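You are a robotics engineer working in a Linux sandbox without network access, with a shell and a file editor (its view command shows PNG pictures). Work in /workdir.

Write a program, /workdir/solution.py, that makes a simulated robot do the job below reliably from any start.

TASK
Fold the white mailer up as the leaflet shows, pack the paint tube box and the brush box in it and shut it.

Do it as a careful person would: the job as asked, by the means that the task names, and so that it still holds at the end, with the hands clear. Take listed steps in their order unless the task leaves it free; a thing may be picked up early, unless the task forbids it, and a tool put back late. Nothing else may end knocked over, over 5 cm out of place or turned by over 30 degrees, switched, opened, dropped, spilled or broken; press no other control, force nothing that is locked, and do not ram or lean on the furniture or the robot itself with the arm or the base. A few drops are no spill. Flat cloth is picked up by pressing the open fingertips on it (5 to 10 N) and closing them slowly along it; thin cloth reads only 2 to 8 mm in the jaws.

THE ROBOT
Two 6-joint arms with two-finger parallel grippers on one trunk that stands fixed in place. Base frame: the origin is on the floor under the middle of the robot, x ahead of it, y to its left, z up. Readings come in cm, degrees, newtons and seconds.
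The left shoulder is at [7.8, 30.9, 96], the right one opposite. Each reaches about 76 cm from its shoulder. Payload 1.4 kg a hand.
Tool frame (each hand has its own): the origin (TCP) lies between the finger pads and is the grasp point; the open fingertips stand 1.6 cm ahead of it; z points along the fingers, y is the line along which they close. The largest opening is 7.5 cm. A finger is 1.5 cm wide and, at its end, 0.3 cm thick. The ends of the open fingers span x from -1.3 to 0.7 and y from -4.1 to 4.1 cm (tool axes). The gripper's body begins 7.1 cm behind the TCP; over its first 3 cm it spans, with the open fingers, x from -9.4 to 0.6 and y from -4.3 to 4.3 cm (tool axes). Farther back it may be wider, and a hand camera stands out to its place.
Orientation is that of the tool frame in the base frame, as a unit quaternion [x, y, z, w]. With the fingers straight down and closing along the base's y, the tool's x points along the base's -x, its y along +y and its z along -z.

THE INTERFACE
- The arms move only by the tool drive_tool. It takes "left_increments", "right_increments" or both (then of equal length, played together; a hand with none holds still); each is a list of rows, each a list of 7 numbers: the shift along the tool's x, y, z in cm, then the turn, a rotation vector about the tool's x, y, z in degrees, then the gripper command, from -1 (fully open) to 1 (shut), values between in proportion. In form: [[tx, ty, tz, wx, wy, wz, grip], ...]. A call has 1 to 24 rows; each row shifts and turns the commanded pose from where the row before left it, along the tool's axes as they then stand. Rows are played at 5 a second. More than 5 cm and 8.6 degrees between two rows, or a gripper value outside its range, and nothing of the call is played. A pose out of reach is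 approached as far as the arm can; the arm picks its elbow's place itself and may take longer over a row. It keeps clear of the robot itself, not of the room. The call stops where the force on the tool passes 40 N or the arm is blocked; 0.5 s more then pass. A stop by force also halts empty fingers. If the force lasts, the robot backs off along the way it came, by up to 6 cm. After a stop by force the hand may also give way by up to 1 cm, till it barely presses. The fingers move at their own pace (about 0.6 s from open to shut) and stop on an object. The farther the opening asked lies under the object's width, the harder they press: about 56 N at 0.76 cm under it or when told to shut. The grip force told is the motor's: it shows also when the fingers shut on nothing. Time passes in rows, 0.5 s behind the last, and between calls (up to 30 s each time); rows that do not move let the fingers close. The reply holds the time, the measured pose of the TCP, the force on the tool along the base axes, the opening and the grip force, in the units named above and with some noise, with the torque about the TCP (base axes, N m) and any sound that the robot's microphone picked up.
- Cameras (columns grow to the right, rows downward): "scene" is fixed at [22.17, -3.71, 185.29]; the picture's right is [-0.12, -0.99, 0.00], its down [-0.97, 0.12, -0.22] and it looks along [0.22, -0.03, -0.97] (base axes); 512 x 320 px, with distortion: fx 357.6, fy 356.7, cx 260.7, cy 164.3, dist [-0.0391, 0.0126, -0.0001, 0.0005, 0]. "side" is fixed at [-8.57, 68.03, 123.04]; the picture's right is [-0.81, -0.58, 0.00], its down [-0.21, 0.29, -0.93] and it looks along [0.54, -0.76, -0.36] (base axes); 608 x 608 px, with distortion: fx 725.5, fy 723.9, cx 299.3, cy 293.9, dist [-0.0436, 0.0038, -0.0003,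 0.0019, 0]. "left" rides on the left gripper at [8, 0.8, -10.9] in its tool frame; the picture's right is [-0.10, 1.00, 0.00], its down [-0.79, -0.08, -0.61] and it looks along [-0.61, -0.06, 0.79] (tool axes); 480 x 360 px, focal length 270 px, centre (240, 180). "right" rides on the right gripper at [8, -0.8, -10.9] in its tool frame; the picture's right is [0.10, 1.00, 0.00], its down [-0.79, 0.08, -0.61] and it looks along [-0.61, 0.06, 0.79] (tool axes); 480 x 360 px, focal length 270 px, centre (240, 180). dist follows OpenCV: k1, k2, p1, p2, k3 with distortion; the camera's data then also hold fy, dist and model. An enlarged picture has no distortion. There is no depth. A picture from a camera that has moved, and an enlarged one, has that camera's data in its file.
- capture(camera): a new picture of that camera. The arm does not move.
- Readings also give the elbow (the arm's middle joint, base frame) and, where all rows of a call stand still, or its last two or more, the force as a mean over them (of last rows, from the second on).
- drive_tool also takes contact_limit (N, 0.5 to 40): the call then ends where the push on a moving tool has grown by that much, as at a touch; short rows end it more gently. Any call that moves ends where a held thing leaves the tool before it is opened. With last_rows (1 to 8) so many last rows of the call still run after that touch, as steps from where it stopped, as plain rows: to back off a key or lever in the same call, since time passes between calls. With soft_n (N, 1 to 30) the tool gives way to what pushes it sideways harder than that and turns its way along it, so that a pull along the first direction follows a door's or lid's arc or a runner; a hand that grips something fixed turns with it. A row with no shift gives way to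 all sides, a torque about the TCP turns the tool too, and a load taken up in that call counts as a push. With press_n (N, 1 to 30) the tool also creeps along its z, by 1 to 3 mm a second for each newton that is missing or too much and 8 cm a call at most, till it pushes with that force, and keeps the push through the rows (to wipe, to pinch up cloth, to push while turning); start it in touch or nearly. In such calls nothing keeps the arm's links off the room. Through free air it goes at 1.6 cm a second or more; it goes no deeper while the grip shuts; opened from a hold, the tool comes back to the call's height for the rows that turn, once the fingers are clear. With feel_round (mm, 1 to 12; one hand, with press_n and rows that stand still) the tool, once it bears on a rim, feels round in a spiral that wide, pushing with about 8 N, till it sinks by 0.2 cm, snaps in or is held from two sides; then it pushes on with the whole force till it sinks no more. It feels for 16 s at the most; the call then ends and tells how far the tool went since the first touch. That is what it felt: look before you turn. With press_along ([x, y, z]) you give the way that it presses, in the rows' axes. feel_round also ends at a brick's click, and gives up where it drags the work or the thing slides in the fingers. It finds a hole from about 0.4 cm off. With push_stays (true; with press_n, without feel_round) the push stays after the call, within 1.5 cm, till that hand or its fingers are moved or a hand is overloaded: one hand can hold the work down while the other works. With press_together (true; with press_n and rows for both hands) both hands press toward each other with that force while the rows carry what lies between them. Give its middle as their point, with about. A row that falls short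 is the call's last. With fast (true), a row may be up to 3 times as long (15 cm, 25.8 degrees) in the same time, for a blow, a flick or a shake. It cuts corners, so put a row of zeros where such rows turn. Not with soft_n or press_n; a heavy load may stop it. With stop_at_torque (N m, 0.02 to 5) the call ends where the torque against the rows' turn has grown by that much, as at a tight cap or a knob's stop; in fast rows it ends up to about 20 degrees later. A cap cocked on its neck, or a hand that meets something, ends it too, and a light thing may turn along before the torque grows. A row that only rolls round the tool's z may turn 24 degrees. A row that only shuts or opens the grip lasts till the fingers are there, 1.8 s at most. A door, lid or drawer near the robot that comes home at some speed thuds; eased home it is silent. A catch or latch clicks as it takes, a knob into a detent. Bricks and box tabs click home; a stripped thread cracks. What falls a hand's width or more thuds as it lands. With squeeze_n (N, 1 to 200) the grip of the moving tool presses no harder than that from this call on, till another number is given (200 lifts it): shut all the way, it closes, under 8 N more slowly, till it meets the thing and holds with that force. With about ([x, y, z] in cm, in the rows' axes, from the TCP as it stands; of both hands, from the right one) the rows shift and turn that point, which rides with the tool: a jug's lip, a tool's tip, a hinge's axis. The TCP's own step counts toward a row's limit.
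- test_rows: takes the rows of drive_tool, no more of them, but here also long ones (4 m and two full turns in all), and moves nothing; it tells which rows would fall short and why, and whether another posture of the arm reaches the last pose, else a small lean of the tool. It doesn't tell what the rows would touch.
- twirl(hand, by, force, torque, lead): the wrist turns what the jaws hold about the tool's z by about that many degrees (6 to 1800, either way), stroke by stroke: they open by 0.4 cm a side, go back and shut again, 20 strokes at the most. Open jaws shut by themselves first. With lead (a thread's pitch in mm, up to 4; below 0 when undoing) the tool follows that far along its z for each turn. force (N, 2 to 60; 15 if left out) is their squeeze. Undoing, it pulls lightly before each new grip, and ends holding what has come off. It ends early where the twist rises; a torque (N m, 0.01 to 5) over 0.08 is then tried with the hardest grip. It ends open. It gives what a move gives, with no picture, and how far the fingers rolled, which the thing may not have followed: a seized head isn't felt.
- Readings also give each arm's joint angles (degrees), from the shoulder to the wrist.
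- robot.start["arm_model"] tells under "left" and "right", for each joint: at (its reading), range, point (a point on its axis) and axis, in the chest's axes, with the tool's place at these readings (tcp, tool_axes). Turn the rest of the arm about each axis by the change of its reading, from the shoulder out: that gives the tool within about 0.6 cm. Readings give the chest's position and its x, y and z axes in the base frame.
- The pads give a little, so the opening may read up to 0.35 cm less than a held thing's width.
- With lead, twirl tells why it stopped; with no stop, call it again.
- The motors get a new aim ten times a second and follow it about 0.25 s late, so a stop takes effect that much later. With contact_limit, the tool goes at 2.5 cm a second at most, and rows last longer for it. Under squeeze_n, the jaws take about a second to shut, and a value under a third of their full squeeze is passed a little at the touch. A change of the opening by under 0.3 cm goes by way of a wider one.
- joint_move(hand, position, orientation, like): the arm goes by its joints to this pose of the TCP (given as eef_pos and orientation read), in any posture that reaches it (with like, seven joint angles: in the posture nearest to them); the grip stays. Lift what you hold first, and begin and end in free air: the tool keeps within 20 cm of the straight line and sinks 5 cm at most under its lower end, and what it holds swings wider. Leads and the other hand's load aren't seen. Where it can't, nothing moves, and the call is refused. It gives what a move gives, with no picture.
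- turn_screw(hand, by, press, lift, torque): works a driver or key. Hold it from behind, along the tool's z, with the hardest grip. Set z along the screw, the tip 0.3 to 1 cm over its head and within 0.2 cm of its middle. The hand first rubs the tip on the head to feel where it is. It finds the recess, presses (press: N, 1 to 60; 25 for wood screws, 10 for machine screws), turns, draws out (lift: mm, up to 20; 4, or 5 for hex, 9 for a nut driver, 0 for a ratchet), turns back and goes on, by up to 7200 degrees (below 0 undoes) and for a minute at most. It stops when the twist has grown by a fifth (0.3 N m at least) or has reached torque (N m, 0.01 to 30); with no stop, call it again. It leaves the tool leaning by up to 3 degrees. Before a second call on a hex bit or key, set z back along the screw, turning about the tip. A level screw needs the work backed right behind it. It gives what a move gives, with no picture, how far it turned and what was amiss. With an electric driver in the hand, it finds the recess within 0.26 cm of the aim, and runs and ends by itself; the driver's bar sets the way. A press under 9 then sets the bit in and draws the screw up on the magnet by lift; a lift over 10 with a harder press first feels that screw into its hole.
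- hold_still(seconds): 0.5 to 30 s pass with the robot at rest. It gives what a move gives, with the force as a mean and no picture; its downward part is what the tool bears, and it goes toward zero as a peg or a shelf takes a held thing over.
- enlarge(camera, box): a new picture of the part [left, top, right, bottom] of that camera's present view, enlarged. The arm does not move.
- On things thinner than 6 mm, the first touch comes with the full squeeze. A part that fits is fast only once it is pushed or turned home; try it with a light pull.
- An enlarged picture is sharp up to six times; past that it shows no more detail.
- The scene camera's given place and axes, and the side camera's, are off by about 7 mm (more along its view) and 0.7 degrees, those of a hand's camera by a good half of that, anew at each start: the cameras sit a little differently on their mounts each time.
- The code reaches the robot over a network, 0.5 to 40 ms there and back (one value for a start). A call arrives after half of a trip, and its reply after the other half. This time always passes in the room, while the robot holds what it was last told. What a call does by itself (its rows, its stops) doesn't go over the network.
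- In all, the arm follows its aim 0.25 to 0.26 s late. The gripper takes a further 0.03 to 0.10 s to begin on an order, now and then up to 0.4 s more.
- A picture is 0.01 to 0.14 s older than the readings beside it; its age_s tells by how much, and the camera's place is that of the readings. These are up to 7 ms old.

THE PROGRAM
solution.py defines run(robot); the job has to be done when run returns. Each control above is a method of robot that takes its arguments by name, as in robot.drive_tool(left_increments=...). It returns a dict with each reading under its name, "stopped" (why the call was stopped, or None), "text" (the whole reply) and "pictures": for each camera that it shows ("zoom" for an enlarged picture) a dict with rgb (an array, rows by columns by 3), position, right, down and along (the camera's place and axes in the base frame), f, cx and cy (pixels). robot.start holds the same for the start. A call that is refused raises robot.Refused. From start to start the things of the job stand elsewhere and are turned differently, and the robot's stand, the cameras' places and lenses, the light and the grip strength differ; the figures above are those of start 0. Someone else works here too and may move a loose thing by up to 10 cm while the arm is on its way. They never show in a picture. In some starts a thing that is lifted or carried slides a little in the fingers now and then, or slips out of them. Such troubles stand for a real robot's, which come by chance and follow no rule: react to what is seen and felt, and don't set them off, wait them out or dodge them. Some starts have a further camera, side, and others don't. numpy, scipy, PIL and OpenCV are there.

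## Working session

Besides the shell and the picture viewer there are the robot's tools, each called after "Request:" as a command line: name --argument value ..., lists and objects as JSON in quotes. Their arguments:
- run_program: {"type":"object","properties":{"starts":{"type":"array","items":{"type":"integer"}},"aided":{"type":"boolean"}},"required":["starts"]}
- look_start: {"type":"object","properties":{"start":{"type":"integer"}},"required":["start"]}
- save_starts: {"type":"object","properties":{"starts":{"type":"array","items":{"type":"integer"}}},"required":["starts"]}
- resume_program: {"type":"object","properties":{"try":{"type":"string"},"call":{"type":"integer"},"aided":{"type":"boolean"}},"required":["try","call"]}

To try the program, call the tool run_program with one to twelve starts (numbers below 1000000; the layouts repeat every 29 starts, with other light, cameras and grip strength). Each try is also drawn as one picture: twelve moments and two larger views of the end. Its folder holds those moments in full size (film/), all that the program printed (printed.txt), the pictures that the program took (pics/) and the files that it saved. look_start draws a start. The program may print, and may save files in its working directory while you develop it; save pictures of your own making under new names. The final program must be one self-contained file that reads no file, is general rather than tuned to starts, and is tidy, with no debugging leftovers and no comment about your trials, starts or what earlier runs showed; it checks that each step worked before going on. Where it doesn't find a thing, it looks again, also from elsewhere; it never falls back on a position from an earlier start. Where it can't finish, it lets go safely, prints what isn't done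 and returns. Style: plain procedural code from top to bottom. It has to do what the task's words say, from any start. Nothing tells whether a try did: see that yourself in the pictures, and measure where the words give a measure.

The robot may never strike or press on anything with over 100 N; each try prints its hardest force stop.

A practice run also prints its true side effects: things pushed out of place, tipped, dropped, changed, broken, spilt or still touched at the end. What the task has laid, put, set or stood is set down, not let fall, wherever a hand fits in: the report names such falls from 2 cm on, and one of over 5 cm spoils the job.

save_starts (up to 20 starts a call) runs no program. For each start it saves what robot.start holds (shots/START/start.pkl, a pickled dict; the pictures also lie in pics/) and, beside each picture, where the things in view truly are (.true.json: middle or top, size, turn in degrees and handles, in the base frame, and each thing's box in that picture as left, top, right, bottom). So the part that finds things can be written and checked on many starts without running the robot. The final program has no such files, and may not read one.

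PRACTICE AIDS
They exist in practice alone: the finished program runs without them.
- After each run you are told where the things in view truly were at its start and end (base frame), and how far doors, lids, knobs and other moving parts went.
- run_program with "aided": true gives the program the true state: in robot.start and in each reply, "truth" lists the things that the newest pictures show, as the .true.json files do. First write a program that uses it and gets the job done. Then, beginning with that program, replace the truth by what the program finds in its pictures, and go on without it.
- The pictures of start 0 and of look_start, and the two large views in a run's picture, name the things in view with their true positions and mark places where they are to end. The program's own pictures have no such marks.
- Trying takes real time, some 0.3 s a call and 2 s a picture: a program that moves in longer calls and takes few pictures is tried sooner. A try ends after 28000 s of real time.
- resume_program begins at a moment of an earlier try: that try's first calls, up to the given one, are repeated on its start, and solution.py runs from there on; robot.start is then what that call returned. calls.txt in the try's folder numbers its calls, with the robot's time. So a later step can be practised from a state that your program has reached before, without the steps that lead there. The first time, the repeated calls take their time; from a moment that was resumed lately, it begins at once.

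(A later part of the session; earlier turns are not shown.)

Request:
run_program --starts '[0,2,13,7,11,4,5]' --aided true

```text
start 0: the program crashed; ended at 487 s after 338 calls; force stops 0; side effects: mailer lid is still touched; mailer left side is still touched; mailer left roll is still touched; mailer left inner is still touched; picture: runs/052_start0/film.png
truly, at the start (base frame, cm): white mailer middle [41.1, -4.9, 74.1], turned -91.0 degrees; paint tube box middle [55.9, -25.3, 76.0], turned -133.0 degrees; white mailer inside top [41.5, -4.9, 74.3], turned -91.0 degrees; brush box middle [56.6, 11.4, 75.5], turned -61.0 degrees; white mailer right inner wall middle [40.9, -21.2, 74.1], turned to 0.0 degrees (shut 90.0, open 0.0); white mailer left inner wall middle [41.3, 11.4, 74.1], turned to -0.0 degrees (shut 90.0, open 0.0); white mailer left wall top middle [41.2, 8.7, 74.1], turned to -0.0 degrees (shut 90.0, open 0.0); white mailer right wall top middle [40.9, -18.5, 74.1], turned to -0.0 degrees (shut 90.0, open 0.0)
truly, at the end (base frame, cm): white mailer middle [41.3, 9.5, 74.1], turned -103.0 degrees; paint tube box middle [39.3, 9.2, 76.3], turned -102.0 degrees; white mailer inside top [41.7, 9.4, 74.3], turned -103.0 degrees; brush box middle [42.5, 9.3, 75.8], turned -103.0 degrees; white mailer left wall top middle [43.1, 17.3, 79.1], turned to 83.0 degrees (shut 90.0, open 0.0); white mailer lid middle [41.4, 9.5, 78.9], turned to 90.8 degrees (shut 90.0, open 0.0); white mailer left front ear middle [39.9, 18.1, 76.9], turned to 89.7 degrees (shut 90.0, open 0.0); white mailer left lid wing middle [43.0, 16.4, 77.2], turned to 92.6 degrees (shut 90.0, open 0.0); white mailer left outer wall middle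 [43.2, 17.6, 76.6], turned to 89.8 degrees (shut 90.0, open 0.0); white mailer left inner wall middle [43.1, 16.9, 76.8], turned to 96.1 degrees (shut 90.0, open 0.0); white mailer tuck flap middle [35.2, 10.9, 79.1], turned to -12.6 degrees (shut 90.0, open 0.0); white mailer front wall middle [36.3, 10.7, 76.4], turned to 71.8 degrees (shut 90.0, open 0.0); white mailer left back ear middle [45.6, 16.8, 76.4], turned to 89.4 degrees (shut 90.0, open 0.0); white mailer right lid wing middle [39.8, 2.6, 77.2], turned to 92.6 degrees (shut 90.0, open 0.0); white mailer back wall middle [45.6, 8.5, 76.6], turned to 91.6 degrees (shut 90.0, open 0.0); white mailer right wall top middle [39.5, 1.7, 79.1], turned to 78.9 degrees (shut 90.0, open 0.0)
truly, parts that move: white mailer right inner wall turns from 90 (shut) to 0 (open) degrees: 0 at the start, 0 to 111.5 on the way, 100.1 at the end; white mailer left inner wall turns from 90 (shut) to 0 (open) degrees: -0 at the start, -0.1 to 114 on the way, 96.1 at the end; white mailer left wall top turns from 90 (shut) to 0 (open) degrees: -0 at the start, -0.1 to 93.5 on the way, 83 at the end; white mailer right wall top turns from 90 (shut) to 0 (open) degrees: -0 at the start, -0 to 88.3 on the way, 78.9 at the end; white mailer right front ear turns from 90 (shut) to 0 (open) degrees: -0 at the start, -0 to 172.1 on the way, 89.2 at the end; white mailer right outer wall turns from 90 (shut) to 0 (open) degrees: -0 at the start, -0.8 to 90.8 on the way, 89.4 at the end; white mailer front wall turns from 90 (shut) to 0 (open) degrees: 0 at the start, -0.2 to 126.5 on the way, 71.8 at the end; white mailer left front ear turns from 90 (shut) to 0 (open) degrees: -0 at the start, -0.7 to 172 on the way, 89.7 at the end
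TEXT EAR MISSED
TEXT NO CLICK 0.93
330 TEXT ['stopped in row 7 (right hand): the arm was blocked (hand on something outside); the commanded pose is now the ']
333 TEXT ['stopped in row 12 (right hand): the arm was blocked (hand on something outside); the commanded pose is now the']
336 TEXT ['stopped in row 12 (right hand): the arm was blocked; the commanded pose is now the measured one']
Traceback (most recent call last):
  File "solution.py", line 657, in run
    f(); checkpoint(f.__name__)
    ~^^
  File "solution.py", line 627, in close
    go(**{Bk:pusher(Bk,91,[0,0,-14])},n=4,hold=3); look('pressed',*HANDS); show('closed',[Bk])
    ~~^^^^^^^^^^^^^^^^^^^^^^^^^^^^^^^^^^^^^^^^^^^
  File "solution.py", line 85, in go
    stops+=1; show('STOP'); look('stop',*HANDS); assert stops<3
                                                        ^^^^^^^
AssertionError

start 2: the program ran to its end; ended at 513 s after 372 calls; force stops 0; side effects: parcel tubes on the floor; parcel brushes on the floor; picture: runs/052_start2/film.png
truly, at the start (base frame, cm): white mailer middle [48.6, 7.9, 74.1], turned -111.0 degrees; paint tube box middle [59.6, -8.8, 76.0], turned -159.0 degrees; white mailer inside top [48.9, 7.8, 74.3], turned -111.0 degrees; brush box middle [48.8, 35.7, 75.5], turned -42.0 degrees; white mailer left front ear middle [45.8, 19.5, 74.1], turned to -0.0 degrees (shut 90.0, open 0.0); white mailer front wall middle [42.2, 10.3, 74.1], turned to 0.0 degrees (shut 90.0, open 0.0); white mailer left outer wall middle [52.4, 18.0, 74.1], turned to -0.0 degrees (shut 90.0, open 0.0); white mailer left wall top middle [53.4, 20.6, 74.1], turned to -0.0 degrees (shut 90.0, open 0.0); white mailer left inner wall middle [54.3, 23.2, 74.1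], turned to 0.0 degrees (shut 90.0, open 0.0); white mailer right front ear middle [38.8, 1.1, 74.1], turned to -0.0 degrees (shut 90.0, open 0.0); white mailer left back ear middle [58.3, 14.8, 74.1], turned to 0.0 degrees (shut 90.0, open 0.0); white mailer right outer wall middle [44.7, -2.2, 74.1], turned to -0.0 degrees (shut 90.0, open 0.0); white mailer back wall middle [55.0, 5.5, 74.1], turned to -0.0 degrees (shut 90.0, open 0.0); white mailer right wall top middle [43.8, -4.8, 74.1], turned to -0.0 degrees (shut 90.0, open 0.0); white mailer right inner wall middle [42.8, -7.3, 74.1], turned to -0.0 degrees (shut 90.0, open 0.0); white mailer right back ear middle [51.3, -3.6, 74.1], turned to 0.0 degrees (shut 90.0, open 0.0)
truly, at the end (base frame, cm): white mailer middle [14.1, 22.2, 13.9], turned -41.0 degrees; paint tube box middle [23.9, 33.3, 0.6], turned -173.0 degrees; white mailer inside top [13.9, 21.9, 13.7], turned -41.0 degrees; brush box middle [17.3, 24.2, 0.9], turned -35.0 degrees
truly, parts that move: white mailer left front ear turns from 90 (shut) to 0 (open) degrees: -0 at the start, -0 to 172 on the way, 89.9 at the end; white mailer front wall turns from 90 (shut) to 0 (open) degrees: 0 at the start, 0 to 121.3 on the way, 67.6 at the end; white mailer left outer wall turns from 90 (shut) to 0 (open) degrees: -0 at the start, -0.1 to 90.8 on the way, 89.5 at the end; white mailer left wall top turns from 90 (shut) to 0 (open) degrees: -0 at the start, -0.1 to 93 on the way, 82.7 at the end; white mailer left inner wall turns from 90 (shut) to 0 (open) degrees: 0 at the start, 0 to 114.5 on the way, 96.4 at the end; white mailer right front ear turns from 90 (shut) to 0 (open) degrees: -0 at the start, -0 to 172 on the way, 89.3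 at the end; white mailer left back ear turns from 90 (shut) to 0 (open) degrees: 0 at the start, -1.2 to 172 on the way, 90 at the end; white mailer right outer wall turns from 90 (shut) to 0 (open) degrees: -0 at the start, -3.3 to 90.5 on the way, 89.5 at the end
TEXT SCOOP MISSED
TEXT NO CLICK 0.9
MARGIN right -0.1727947857185086 [ 51.9  57.8 116.3 -88.2 109.9 -83.6]
327 TEXT ["right hand out of reach, approached as far as the arm can: row 5 (row 5: the arm would meet the robot's body; "]
331 TEXT ["right hand out of reach, approached as far as the arm can: row 3 (row 3: the arm would meet the robot's body; "]
MARGIN left -0.6058121494567814 [ -2.   52.7  56.7  85.5  55.1 -59.3]
MARGIN left -23.629312269147505 [142.7  -2.1 172.1  19.2 139.8 104. ]
337 TEXT ["left hand out of reach, approached as far as the arm can: row 12 (row 12: the arm would meet the robot's body;"]
TEXT it found no way there; nothing moved
TEXT it found no way there; nothing moved
MARGIN left -22.246885071562048 [144.7  -4.5 174.7  21.2 139.3 106.9]
338 TEXT ["left hand out of reach, approached as far as the arm can: row 1 (row 1: the arm would meet the robot's body; s"]
TEXT it found no way there; nothing moved
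TEXT it found no way there; nothing moved
MARGIN left -21.4448468288564 [144.7  -4.5 174.7  21.2 139.3 106.9]
339 TEXT ["left hand out of reach, approached as far as the arm can: row 1 (row 1: the arm would meet the robot's body; s"]
TEXT it found no way there; nothing moved
TEXT it found no way there; nothing moved
MARGIN left -22.83359909102552 [144.7  -4.5 174.7  21.2 139.3 106.9]
342 TEXT ["left hand out of reach, approached as far as the arm can: row 1 (row 1: the arm would meet the robot's body; s"]
TEXT it found no way there; nothing moved
MARGIN left -22.755970464588984 [144.7  -4.5 174.7  21.2 139.3 106.9]
346 TEXT ["left hand out of reach, approached as far as the arm can: row 1 (row 1: the arm would meet the robot's body; s"]
TEXT it found no way there; nothing moved
MARGIN left -21.187529879404707 [144.7  -4.5 174.7  21.2 139.3 106.9]
350 TEXT ["left hand out of reach, approached as far as the arm can: row 1 (row 1: the arm would meet the robot's body; s"]
TEXT it found no way there; nothing moved
TEXT it found no way there; nothing moved
MARGIN left -23.629312269147505 [170.9  -8.6 155.1  67.1 127.4 138.9]
353 TEXT ["left hand out of reach, approached as far as the arm can: row 1 (row 1: the arm would meet the robot's body; s"]
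TEXT it found no way there; nothing moved

start 13: the program crashed; ended at 449 s after 318 calls; force stops 0; side effects: mailer lid is still touched; mailer left side is still touched; mailer left roll is still touched; mailer left inner is still touched; picture: runs/052_start13/film.png
truly, at the start (base frame, cm): white mailer middle [43.4, -4.2, 74.1], turned -83.0 degrees; paint tube box middle [49.8, -25.2, 76.0], turned -166.0 degrees; white mailer inside top [43.8, -4.1, 74.3], turned -83.0 degrees; brush box middle [56.5, 20.3, 75.5], turned -8.0 degrees; white mailer left inner wall middle [41.4, 12.0, 74.1], turned to -0.0 degrees (shut 90.0, open 0.0); white mailer right inner wall middle [45.5, -20.3, 74.1], turned to 0.0 degrees (shut 90.0, open 0.0); white mailer left wall top middle [41.7, 9.3, 74.1], turned to -0.0 degrees (shut 90.0, open 0.0); white mailer right wall top middle [45.1, -17.6, 74.1], turned to -0.0 degrees (shut 90.0, open 0.0); measuring jug middle [67.0, 65.0, 98.2], turned 100.0 degrees; white mailer right front ear middle [38.0, -14.8, 74.1], turned to -0.0 degrees (shut 90.0, open 0.0)
truly, at the end (base frame, cm): white mailer middle [41.7, 9.5, 74.1], turned -101.0 degrees; paint tube box middle [39.8, 9.3, 76.3], turned -101.0 degrees; white mailer inside top [42.1, 9.5, 74.3], turned -101.0 degrees; brush box middle [42.6, 9.2, 75.8], turned -101.0 degrees; white mailer left wall top middle [43.1, 17.4, 79.1], turned to 85.5 degrees (shut 90.0, open 0.0); white mailer lid middle [41.7, 9.5, 78.8], turned to 91.2 degrees (shut 90.0, open 0.0); white mailer left front ear middle [39.6, 18.1, 77.0], turned to 89.9 degrees (shut 90.0, open 0.0); white mailer left outer wall middle [43.2, 17.7, 76.6], turned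 to 90.1 degrees (shut 90.0, open 0.0); white mailer left lid wing middle [43.1, 16.5, 77.1], turned to 92.4 degrees (shut 90.0, open 0.0); white mailer left inner wall middle [43.1, 17.0, 76.7], turned to 93.6 degrees (shut 90.0, open 0.0); white mailer tuck flap middle [35.5, 10.7, 78.8], turned to -7.9 degrees (shut 90.0, open 0.0); white mailer front wall middle [36.4, 10.5, 76.4], turned to 66.1 degrees (shut 90.0, open 0.0); white mailer left back ear middle [45.6, 16.9, 76.4], turned to 89.7 degrees (shut 90.0, open 0.0); white mailer right lid wing middle [40.5, 2.5, 77.1], turned to 93.3 degrees (shut 90.0, open 0.0); white mailer right wall top middle [40.2, 1.6, 79.1], turned to 78.8 degrees (shut 90.0, open 0.0); white mailer back wall middle [45.9, 8.7, 76.6], turned to 91.6 degrees (shut 90.0, open 0.0)
truly, parts that move: white mailer left inner wall turns from 90 (shut) to 0 (open) degrees: -0 at the start, -0.1 to 113.6 on the way, 93.6 at the end; white mailer right inner wall turns from 90 (shut) to 0 (open) degrees: 0 at the start, 0 to 111.7 on the way, 99.9 at the end; white mailer left wall top turns from 90 (shut) to 0 (open) degrees: -0 at the start, -0.1 to 94.5 on the way, 85.5 at the end; white mailer right wall top turns from 90 (shut) to 0 (open) degrees: -0 at the start, -0 to 87.9 on the way, 78.8 at the end; white mailer right front ear turns from 90 (shut) to 0 (open) degrees: -0 at the start, -0 to 172 on the way, 89.3 at the end; white mailer right outer wall turns from 90 (shut) to 0 (open) degrees: -0 at the start, -1.5 to 90.7 on the way, 89.4 at the end; white mailer front wall turns from 90 (shut) to 0 (open) degrees: 0 at the start, 0 to 125.7 on the way, 66.1 at the end; white mailer left front ear turns from 90 (shut) to 0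 (open) degrees: -0 at the start, -0 to 172 on the way, 89.9 at the end
310 TEXT ['stopped in row 7 (right hand): the arm was blocked (hand on something outside); the commanded pose is now the ']
313 TEXT ['stopped in row 12 (right hand): the arm was blocked; the commanded pose is now the measured one']
316 TEXT ['stopped in row 12 (right hand): the arm was blocked; the commanded pose is now the measured one']
Traceback (most recent call last):
  File "solution.py", line 657, in run
    f(); checkpoint(f.__name__)
    ~^^
  File "solution.py", line 627, in close
    go(**{Bk:pusher(Bk,91,[0,0,-14])},n=4,hold=3); look('pressed',*HANDS); show('closed',[Bk])
    ~~^^^^^^^^^^^^^^^^^^^^^^^^^^^^^^^^^^^^^^^^^^^
  File "solution.py", line 85, in go
    stops+=1; show('STOP'); look('stop',*HANDS); assert stops<3
                                                        ^^^^^^^
AssertionError

start 7: the program crashed; ended at 505 s after 353 calls; force stops 0; side effects: mailer front is still touched; mailer back is still touched; mailer flap is still touched; picture: runs/052_start7/film.png
truly, at the start (base frame, cm): white mailer middle [28.4, 5.0, 74.1], turned -108.0 degrees; paint tube box middle [43.0, -14.7, 76.0], turned -134.0 degrees; white mailer inside top [28.8, 4.9, 74.3], turned -108.0 degrees; brush box middle [42.1, 26.5, 75.5], turned -48.0 degrees; white mailer left inner wall middle [33.5, 20.5, 74.1], turned to -0.0 degrees (shut 90.0, open 0.0); white mailer left wall top middle [32.7, 17.9, 74.1], turned to -0.0 degrees (shut 90.0, open 0.0); white mailer left outer wall middle [31.8, 15.2, 74.1], turned to -0.0 degrees (shut 90.0, open 0.0); white mailer left front ear middle [25.1, 16.4, 74.1], turned to -0.0 degrees (shut 90.0, open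 0.0); white mailer left back ear middle [37.8, 12.2, 74.1], turned to 0.0 degrees (shut 90.0, open 0.0); white mailer left lid wing middle [44.1, 9.2, 74.1], turned to 0.0 degrees (shut 90.0, open 0.0); white mailer front wall middle [21.9, 7.1, 74.1], turned to 0.0 degrees (shut 90.0, open 0.0); white mailer back wall middle [34.9, 2.8, 74.1], turned to -0.0 degrees (shut 90.0, open 0.0); white mailer lid middle [41.3, 0.7, 74.1], turned to -0.0 degrees (shut 90.0, open 0.0); white mailer tuck flap middle [47.3, -1.3, 74.1], turned to -0.0 degrees (shut 90.0, open 0.0); white mailer right front ear middle [19.0, -2.3, 74.1], turned to -0.0 degrees (shut 90.0, open 0.0); white mailer right back ear middle [31.7, -6.5, 74.1], turned to 0.0 degrees (shut 90.0, open 0.0)
truly, at the end (base frame, cm): white mailer middle [41.5, 12.5, 74.1], turned -110.0 degrees; paint tube box middle [39.7, 13.1, 76.3], turned -109.0 degrees; white mailer inside top [41.9, 12.4, 74.3], turned -110.0 degrees; brush box middle [42.5, 12.6, 75.8], turned -109.0 degrees; white mailer front wall middle [36.8, 14.2, 76.5], turned to 74.0 degrees (shut 90.0, open 0.0); white mailer back wall middle [45.6, 11.1, 76.6], turned to 91.6 degrees (shut 90.0, open 0.0); white mailer left back ear middle [46.6, 19.2, 76.4], turned to 89.3 degrees (shut 90.0, open 0.0); white mailer lid middle [42.8, 12.1, 82.2], turned to 41.2 degrees (shut 90.0, open 0.0); white mailer tuck flap middle [38.6, 13.6, 84.0], turned to 83.8 degrees (shut 90.0, open 0.0); white mailer left lid wing middle [44.1, 19.2, 81.0], turned to 91.6 degrees (shut 90.0, open 0.0); white mailer left inner wall middle [44.1, 19.7, 76.7], turned to 93.7 degrees (shut 90.0, open 0.0); white mailer left wall top middle [44.3, 20.1, 79.1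], turned to 85.4 degrees (shut 90.0, open 0.0); white mailer left front ear middle [41.2, 21.2, 76.9], turned to 89.5 degrees (shut 90.0, open 0.0); white mailer left outer wall middle [44.4, 20.4, 76.6], turned to 89.3 degrees (shut 90.0, open 0.0); white mailer right front ear middle [35.8, 6.1, 76.9], turned to 89.4 degrees (shut 90.0, open 0.0); white mailer right lid wing middle [39.3, 6.0, 81.0], turned to 100.3 degrees (shut 90.0, open 0.0)
truly, parts that move: white mailer left inner wall turns from 90 (shut) to 0 (open) degrees: -0 at the start, -0 to 110 on the way, 93.7 at the end; white mailer left wall top turns from 90 (shut) to 0 (open) degrees: -0 at the start, -1.5 to 95.8 on the way, 85.4 at the end; white mailer left outer wall turns from 90 (shut) to 0 (open) degrees: -0 at the start, -2.9 to 91 on the way, 89.3 at the end; white mailer left front ear turns from 90 (shut) to 0 (open) degrees: -0 at the start, -0 to 172.1 on the way, 89.5 at the end; white mailer left back ear turns from 90 (shut) to 0 (open) degrees: 0 at the start, -12.9 to 172.1 on the way, 89.3 at the end; white mailer left lid wing turns from 90 (shut) to 0 (open) degrees: 0 at the start, -1.2 to 172 on the way, 91.6 at the end; white mailer front wall turns from 90 (shut) to 0 (open) degrees: 0 at the start, -1.5 to 121.5 on the way, 74 at the end; white mailer back wall turns from 90 (shut) to 0 (open) degrees: -0 at the start, -0 to 142.4 on the way, 91.6 at the end
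MARGIN right 2.4909164396984096 [ 26.2  52.5  95.6  16.7  48.7 115.5]
192 TEXT ["right hand out of reach, approached as far as the arm can: row 1 (row 1: the arm would meet the robot's body; "]
330 TEXT ['stopped in row 9 (left hand): the held thing left the tool; the commanded pose is now the measured one']
345 TEXT ['stopped in row 5 (right hand): the arm was blocked (hand on something outside); the commanded pose is now the ']
348 TEXT ['stopped in row 16 (right hand): the arm was blocked (hand on something outside); the commanded pose is now the']
351 TEXT ['stopped in row 16 (right hand): the arm was blocked (hand on something outside); the commanded pose is now the']
Traceback (most recent call last):
  File "solution.py", line 657, in run
    f(); checkpoint(f.__name__)
    ~^^
  File "solution.py", line 636, in square
    go(**{L_:fr(0,F),R_:bk(0,F)},n=5); show('square'); look('square',*HANDS)
    ~~^^^^^^^^^^^^^^^^^^^^^^^^^^^^^^^
  File "solution.py", line 85, in go
    stops+=1; show('STOP'); look('stop',*HANDS); assert stops<3
                                                        ^^^^^^^
AssertionError

start 11: the program crashed; ended at 487 s after 353 calls; force stops 0; side effects: mailer back is still touched; mailer flap is still touched; picture: runs/052_start11/film.png
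truly, at the start (base frame, cm): white mailer middle [40.1, 12.0, 74.1], turned -112.0 degrees; paint tube box middle [55.3, -7.1, 76.0], turned -143.0 degrees; white mailer inside top [40.5, 11.9, 74.3], turned -112.0 degrees; brush box middle [61.0, 30.0, 75.5], turned -63.0 degrees; white mailer left front ear middle [37.5, 23.6, 74.1], turned to -0.0 degrees (shut 90.0, open 0.0); white mailer left inner wall middle [46.2, 27.1, 74.1], turned to -0.0 degrees (shut 90.0, open 0.0); white mailer left wall top middle [45.1, 24.6, 74.1], turned to -0.0 degrees (shut 90.0, open 0.0); white mailer right inner wall middle [34.0, -3.1, 74.1], turned to 0.0 degrees (shut 90.0, open 0.0); white mailer left outer wall middle [44.1, 22.0, 74.1], turned to -0.0 degrees (shut 90.0, open 0.0); white mailer front wall middle [33.8, 14.6, 74.1], turned to 0.0 degrees (shut 90.0, open 0.0)
truly, at the end (base frame, cm): white mailer middle [40.9, 12.0, 74.1], turned -110.0 degrees; paint tube box middle [38.8, 11.9, 76.3], turned -110.0 degrees; white mailer inside top [41.2, 11.8, 74.3], turned -110.0 degrees; brush box middle [42.0, 11.3, 75.8], turned -110.0 degrees; white mailer front wall middle [36.1, 13.7, 76.5], turned to 74.3 degrees (shut 90.0, open 0.0); white mailer back wall middle [44.9, 10.5, 76.6], turned to 91.6 degrees (shut 90.0, open 0.0); white mailer left back ear middle [45.9, 18.7, 76.4], turned to 89.3 degrees (shut 90.0, open 0.0); white mailer lid middle [41.9, 11.6, 81.9], turned to 46.9 degrees (shut 90.0, open 0.0); white mailer tuck flap middle [37.5, 13.2, 83.2], turned to 85.8 degrees (shut 90.0, open 0.0); white mailer left lid wing middle [43.2, 18.7, 80.6], turned to 93.5 degrees (shut 90.0, open 0.0); white mailer left wall top middle [43.6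, 19.5, 79.1], turned to 84.4 degrees (shut 90.0, open 0.0); white mailer left inner wall middle [43.5, 19.2, 76.7], turned to 94.7 degrees (shut 90.0, open 0.0); white mailer left front ear middle [40.6, 20.6, 76.9], turned to 89.6 degrees (shut 90.0, open 0.0); white mailer left outer wall middle [43.7, 19.8, 76.6], turned to 89.3 degrees (shut 90.0, open 0.0); white mailer right front ear middle [35.1, 5.6, 76.9], turned to 89.7 degrees (shut 90.0, open 0.0); white mailer right lid wing middle [38.4, 5.3, 80.6], turned to 93.3 degrees (shut 90.0, open 0.0)
truly, parts that move: white mailer left front ear turns from 90 (shut) to 0 (open) degrees: -0 at the start, -0 to 172 on the way, 89.6 at the end; white mailer left inner wall turns from 90 (shut) to 0 (open) degrees: -0 at the start, -0 to 110.7 on the way, 94.7 at the end; white mailer left wall top turns from 90 (shut) to 0 (open) degrees: -0 at the start, -1.8 to 95.9 on the way, 84.4 at the end; white mailer right inner wall turns from 90 (shut) to 0 (open) degrees: 0 at the start, -0.1 to 112.1 on the way, 97.1 at the end; white mailer left outer wall turns from 90 (shut) to 0 (open) degrees: -0 at the start, -3.4 to 90.6 on the way, 89.3 at the end; white mailer front wall turns from 90 (shut) to 0 (open) degrees: 0 at the start, -0.7 to 123.5 on the way, 74.3 at the end; white mailer right front ear turns from 90 (shut) to 0 (open) degrees: -0 at the start, -0 to 172 on the way, 89.7 at the end; white mailer right wall top turns from 90 (shut) to 0 (open) degrees: -0 at the start, -0.1 to 95.6 on the way, 82 at the end
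296 TEXT ['stopped in row 3 (right hand): the held thing left the tool; the commanded pose is now the measured one']
327 TEXT ['stopped in row 8 (left hand): the held thing left the tool; the commanded pose is now the measured one']
345 TEXT ['left hand out of reach, approached as far as the arm can: row 2 (row 2: the arm would meet the other arm; shor', 'stopped in row 3 (right hand): the arm was blocked (hand on something outside); the commanded pose is now the ']
348 TEXT ['left hand out of reach, approached as far as the arm can: row 15 (row 15: the arm would meet the other arm; sh', 'stopped in row 16 (right hand): the arm was blocked (hand on something outside); the commanded pose is now the']
351 TEXT ['right hand out of reach, approached as far as the arm can: row 15 (row 15: the arm would meet the other arm; s', 'stopped in row 16 (left hand): the arm was blocked (hand on something outside); the commanded pose is now the ']
Traceback (most recent call last):
  File "solution.py", line 657, in run
    f(); checkpoint(f.__name__)
    ~^^
  File "solution.py", line 636, in square
    go(**{L_:fr(0,F),R_:bk(0,F)},n=5); show('square'); look('square',*HANDS)
    ~~^^^^^^^^^^^^^^^^^^^^^^^^^^^^^^^
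  File "solution.py", line 85, in go
    stops+=1; show('STOP'); look('stop',*HANDS); assert stops<3
                                                        ^^^^^^^
AssertionError

start 4: the program crashed; ended at 517 s after 363 calls; force stops 0; side effects: mailer front is still touched; mailer back is still touched; mailer flap is still touched; picture: runs/052_start4/film.png
truly, at the start (base frame, cm): white mailer middle [32.0, 8.4, 74.1], turned -80.0 degrees; paint tube box middle [50.8, -8.7, 76.0], turned -134.0 degrees; white mailer inside top [32.4, 8.5, 74.3], turned -80.0 degrees; brush box middle [40.5, 28.4, 75.5], turned -17.0 degrees; white mailer left wall top middle [29.6, 21.8, 74.1], turned to -0.0 degrees (shut 90.0, open 0.0); white mailer left inner wall middle [29.1, 24.5, 74.1], turned to -0.0 degrees (shut 90.0, open 0.0); white mailer left outer wall middle [30.1, 19.1, 74.1], turned to -0.0 degrees (shut 90.0, open 0.0); white mailer left back ear middle [36.8, 19.3, 74.1], turned to 0.0 degrees (shut 90.0, open 0.0); white mailer left front ear middle [23.7, 17.0, 74.1], turned to -0.0 degrees (shut 90.0, open 0.0); white mailer left lid wing middle [43.8, 19.6, 74.1], turned to 0.0 degrees (shut 90.0, open 0.0); white mailer back wall middle [38.7, 9.6, 74.1], turned to -0.0 degrees (shut 90.0, open 0.0); white mailer front wall middle [25.2, 7.3, 74.1], turned to 0.0 degrees (shut 90.0, open 0.0); white mailer lid middle [45.3, 10.8, 74.1], turned to -0.0 degrees (shut 90.0, open 0.0); white mailer tuck flap middle [51.5, 11.9, 74.1], turned to -0.0 degrees (shut 90.0, open 0.0); white mailer right back ear middle [40.3, -0.1, 74.1], turned to 0.0 degrees (shut 90.0, open 0.0); white mailer right outer wall middle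 [33.8, -2.2, 74.1], turned to -0.0 degrees (shut 90.0, open 0.0)
truly, at the end (base frame, cm): white mailer middle [39.6, 9.2, 74.1], turned -114.0 degrees; paint tube box middle [37.8, 9.8, 76.3], turned -114.0 degrees; white mailer inside top [39.9, 9.1, 74.3], turned -114.0 degrees; brush box middle [40.4, 8.9, 75.8], turned -115.0 degrees; white mailer back wall middle [43.5, 7.5, 76.6], turned to 91.6 degrees (shut 90.0, open 0.0); white mailer front wall middle [35.0, 11.3, 76.5], turned to 74.6 degrees (shut 90.0, open 0.0); white mailer tuck flap middle [36.2, 10.7, 83.1], turned to 85.8 degrees (shut 90.0, open 0.0); white mailer left back ear middle [45.1, 15.5, 76.4], turned to 89.3 degrees (shut 90.0, open 0.0); white mailer lid middle [40.5, 8.8, 81.8], turned to 47.9 degrees (shut 90.0, open 0.0); white mailer left front ear middle [39.9, 17.8, 76.9], turned to 89.7 degrees (shut 90.0, open 0.0); white mailer left inner wall middle [42.7, 16.2, 76.8], turned to 96.1 degrees (shut 90.0, open 0.0); white mailer left lid wing middle [42.4, 15.8, 80.5], turned to 92.8 degrees (shut 90.0, open 0.0); white mailer left wall top middle [42.8, 16.6, 79.1], turned to 82.9 degrees (shut 90.0, open 0.0); white mailer left outer wall middle [43.0, 16.9, 76.6], turned to 89.4 degrees (shut 90.0, open 0.0); white mailer right front ear middle [33.4, 3.2, 76.9], turned to 89.7 degrees (shut 90.0, open 0.0); white mailer right back ear middle [38.6, 0.9, 76.4], turned to 89.3 degrees (shut 90.0, open 0.0)
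truly, parts that move: white mailer left wall top turns from 90 (shut) to 0 (open) degrees: -0 at the start, -0.1 to 95.8 on the way, 82.9 at the end; white mailer left inner wall turns from 90 (shut) to 0 (open) degrees: -0 at the start, -0 to 112.7 on the way, 96.1 at the end; white mailer left outer wall turns from 90 (shut) to 0 (open) degrees: -0 at the start, -0 to 90.7 on the way, 89.4 at the end; white mailer left back ear turns from 90 (shut) to 0 (open) degrees: 0 at the start, -1.1 to 172 on the way, 89.3 at the end; white mailer left front ear turns from 90 (shut) to 0 (open) degrees: -0 at the start, -0 to 172.1 on the way, 89.7 at the end; white mailer left lid wing turns from 90 (shut) to 0 (open) degrees: 0 at the start, -2.4 to 172 on the way, 92.8 at the end; white mailer back wall turns from 90 (shut) to 0 (open) degrees: -0 at the start, -0.2 to 141.7 on the way, 91.6 at the end; white mailer front wall turns from 90 (shut) to 0 (open) degrees: 0 at the start, 0 to 120.7 on the way, 74.6 at the end
TEXT EAR MISSED
203 TEXT ["left hand out of reach, approached as far as the arm can: row 2 (row 2: the arm would meet the robot's body; s"]
355 TEXT ['stopped in row 5 (right hand): the arm was blocked (hand on something outside); the commanded pose is now the ']
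358 TEXT ['stopped in row 16 (right hand): the arm was blocked (hand on something outside); the commanded pose is now the']
361 TEXT ['stopped in row 16 (left hand): the arm was blocked (hand on something outside); the commanded pose is now the ']
Traceback (most recent call last):
  File "solution.py", line 657, in run
    f(); checkpoint(f.__name__)
    ~^^
  File "solution.py", line 636, in square
    go(**{L_:fr(0,F),R_:bk(0,F)},n=5); show('square'); look('square',*HANDS)
    ~~^^^^^^^^^^^^^^^^^^^^^^^^^^^^^^^
  File "solution.py", line 85, in go
    stops+=1; show('STOP'); look('stop',*HANDS); assert stops<3
                                                        ^^^^^^^
AssertionError

start 5: the program crashed; ended at 471 s after 320 calls; force stops 0; side effects: mailer lid is still touched; mailer left side is still touched; mailer left roll is still touched; picture: runs/052_start5/film.png
truly, at the start (base frame, cm): white mailer middle [37.4, 7.3, 74.1], turned -88.0 degrees; paint tube box middle [51.8, -10.6, 76.0], turned -152.0 degrees; white mailer inside top [37.8, 7.3, 74.3], turned -88.0 degrees; brush box middle [51.3, 28.3, 75.5], turned -32.0 degrees; white mailer left inner wall middle [36.8, 23.5, 74.1], turned to -0.0 degrees (shut 90.0, open 0.0); white mailer left wall top middle [36.9, 20.8, 74.1], turned to -0.0 degrees (shut 90.0, open 0.0); white mailer right inner wall middle [38.0, -9.0, 74.1], turned to 0.0 degrees (shut 90.0, open 0.0); white mailer left front ear middle [30.3, 16.9, 74.1], turned to -0.0 degrees (shut 90.0, open 0.0); white mailer left outer wall middle [37.0, 18.1, 74.1], turned to -0.0 degrees (shut 90.0, open 0.0)
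truly, at the end (base frame, cm): white mailer middle [40.3, 9.9, 74.1], turned -107.0 degrees; paint tube box middle [38.1, 9.7, 76.3], turned -107.0 degrees; white mailer inside top [40.6, 9.7, 74.3], turned -107.0 degrees; brush box middle [41.4, 10.4, 75.8], turned -108.0 degrees; white mailer lid middle [41.3, 9.5, 81.9], turned to 46.9 degrees (shut 90.0, open 0.0); white mailer left wall top middle [42.5, 17.5, 79.1], turned to 87.2 degrees (shut 90.0, open 0.0); white mailer left lid wing middle [42.2, 16.7, 80.6], turned to 93.6 degrees (shut 90.0, open 0.0); white mailer left front ear middle [39.2, 18.5, 77.0], turned to 89.5 degrees (shut 90.0, open 0.0); white mailer left outer wall middle [42.6, 17.9, 76.6], turned to 89.5 degrees (shut 90.0, open 0.0); white mailer left inner wall middle [42.4, 17.2, 76.7], turned to 92.0 degrees (shut 90.0, open 0.0); white mailer left back ear middle [44.9, 16.8, 76.4], turned to 89.4 degrees (shut 90.0, open 0.0); white mailer back wall middle [44.4, 8.6, 76.6], turned to 91.6 degrees (shut 90.0, open 0.0); white mailer tuck flap middle [36.4, 11.0, 83.8], turned to 65.8 degrees (shut 90.0, open 0.0); white mailer right lid wing middle [38.2, 3.1, 80.6], turned to 92.9 degrees (shut 90.0, open 0.0); white mailer right wall top middle [38.0, 2.2, 79.1], turned to 85.7 degrees (shut 90.0, open 0.0); white mailer right inner wall middle [38.1, 2.5, 76.7], turned to 93.4 degrees (shut 90.0, open 0.0)
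truly, parts that move: white mailer left inner wall turns from 90 (shut) to 0 (open) degrees: -0 at the start, -0 to 109 on the way, 92 at the end; white mailer left wall top turns from 90 (shut) to 0 (open) degrees: -0 at the start, -1.6 to 94.4 on the way, 87.2 at the end; white mailer right inner wall turns from 90 (shut) to 0 (open) degrees: 0 at the start, -0.1 to 112.7 on the way, 93.4 at the end; white mailer left front ear turns from 90 (shut) to 0 (open) degrees: -0 at the start, -0 to 172 on the way, 89.5 at the end; white mailer left outer wall turns from 90 (shut) to 0 (open) degrees: -0 at the start, -2 to 91.2 on the way, 89.5 at the end; white mailer front wall turns from 90 (shut) to 0 (open) degrees: 0 at the start, 0 to 124.3 on the way, 68.8 at the end; white mailer right wall top turns from 90 (shut) to 0 (open) degrees: -0 at the start, -0.1 to 93.4 on the way, 85.7 at the end; white mailer left back ear turns from 90 (shut) to 0 (open) degrees: 0 at the start, -10.4 to 172.1 on the way, 89.4 at the end
312 TEXT ['stopped in row 7 (right hand): the arm was blocked (hand on something outside); the commanded pose is now the ']
315 TEXT ['stopped in row 16 (right hand): the arm was blocked (hand on something outside); the commanded pose is now the']
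318 TEXT ['stopped in row 16 (right hand): the arm was blocked; the commanded pose is now the measured one']
Traceback (most recent call last):
  File "solution.py", line 657, in run
    f(); checkpoint(f.__name__)
    ~^^
  File "solution.py", line 627, in close
    go(**{Bk:pusher(Bk,91,[0,0,-14])},n=4,hold=3); look('pressed',*HANDS); show('closed',[Bk])
    ~~^^^^^^^^^^^^^^^^^^^^^^^^^^^^^^^^^^^^^^^^^^^
  File "solution.py", line 85, in go
    stops+=1; show('STOP'); look('stop',*HANDS); assert stops<3
                                                        ^^^^^^^
AssertionError
```

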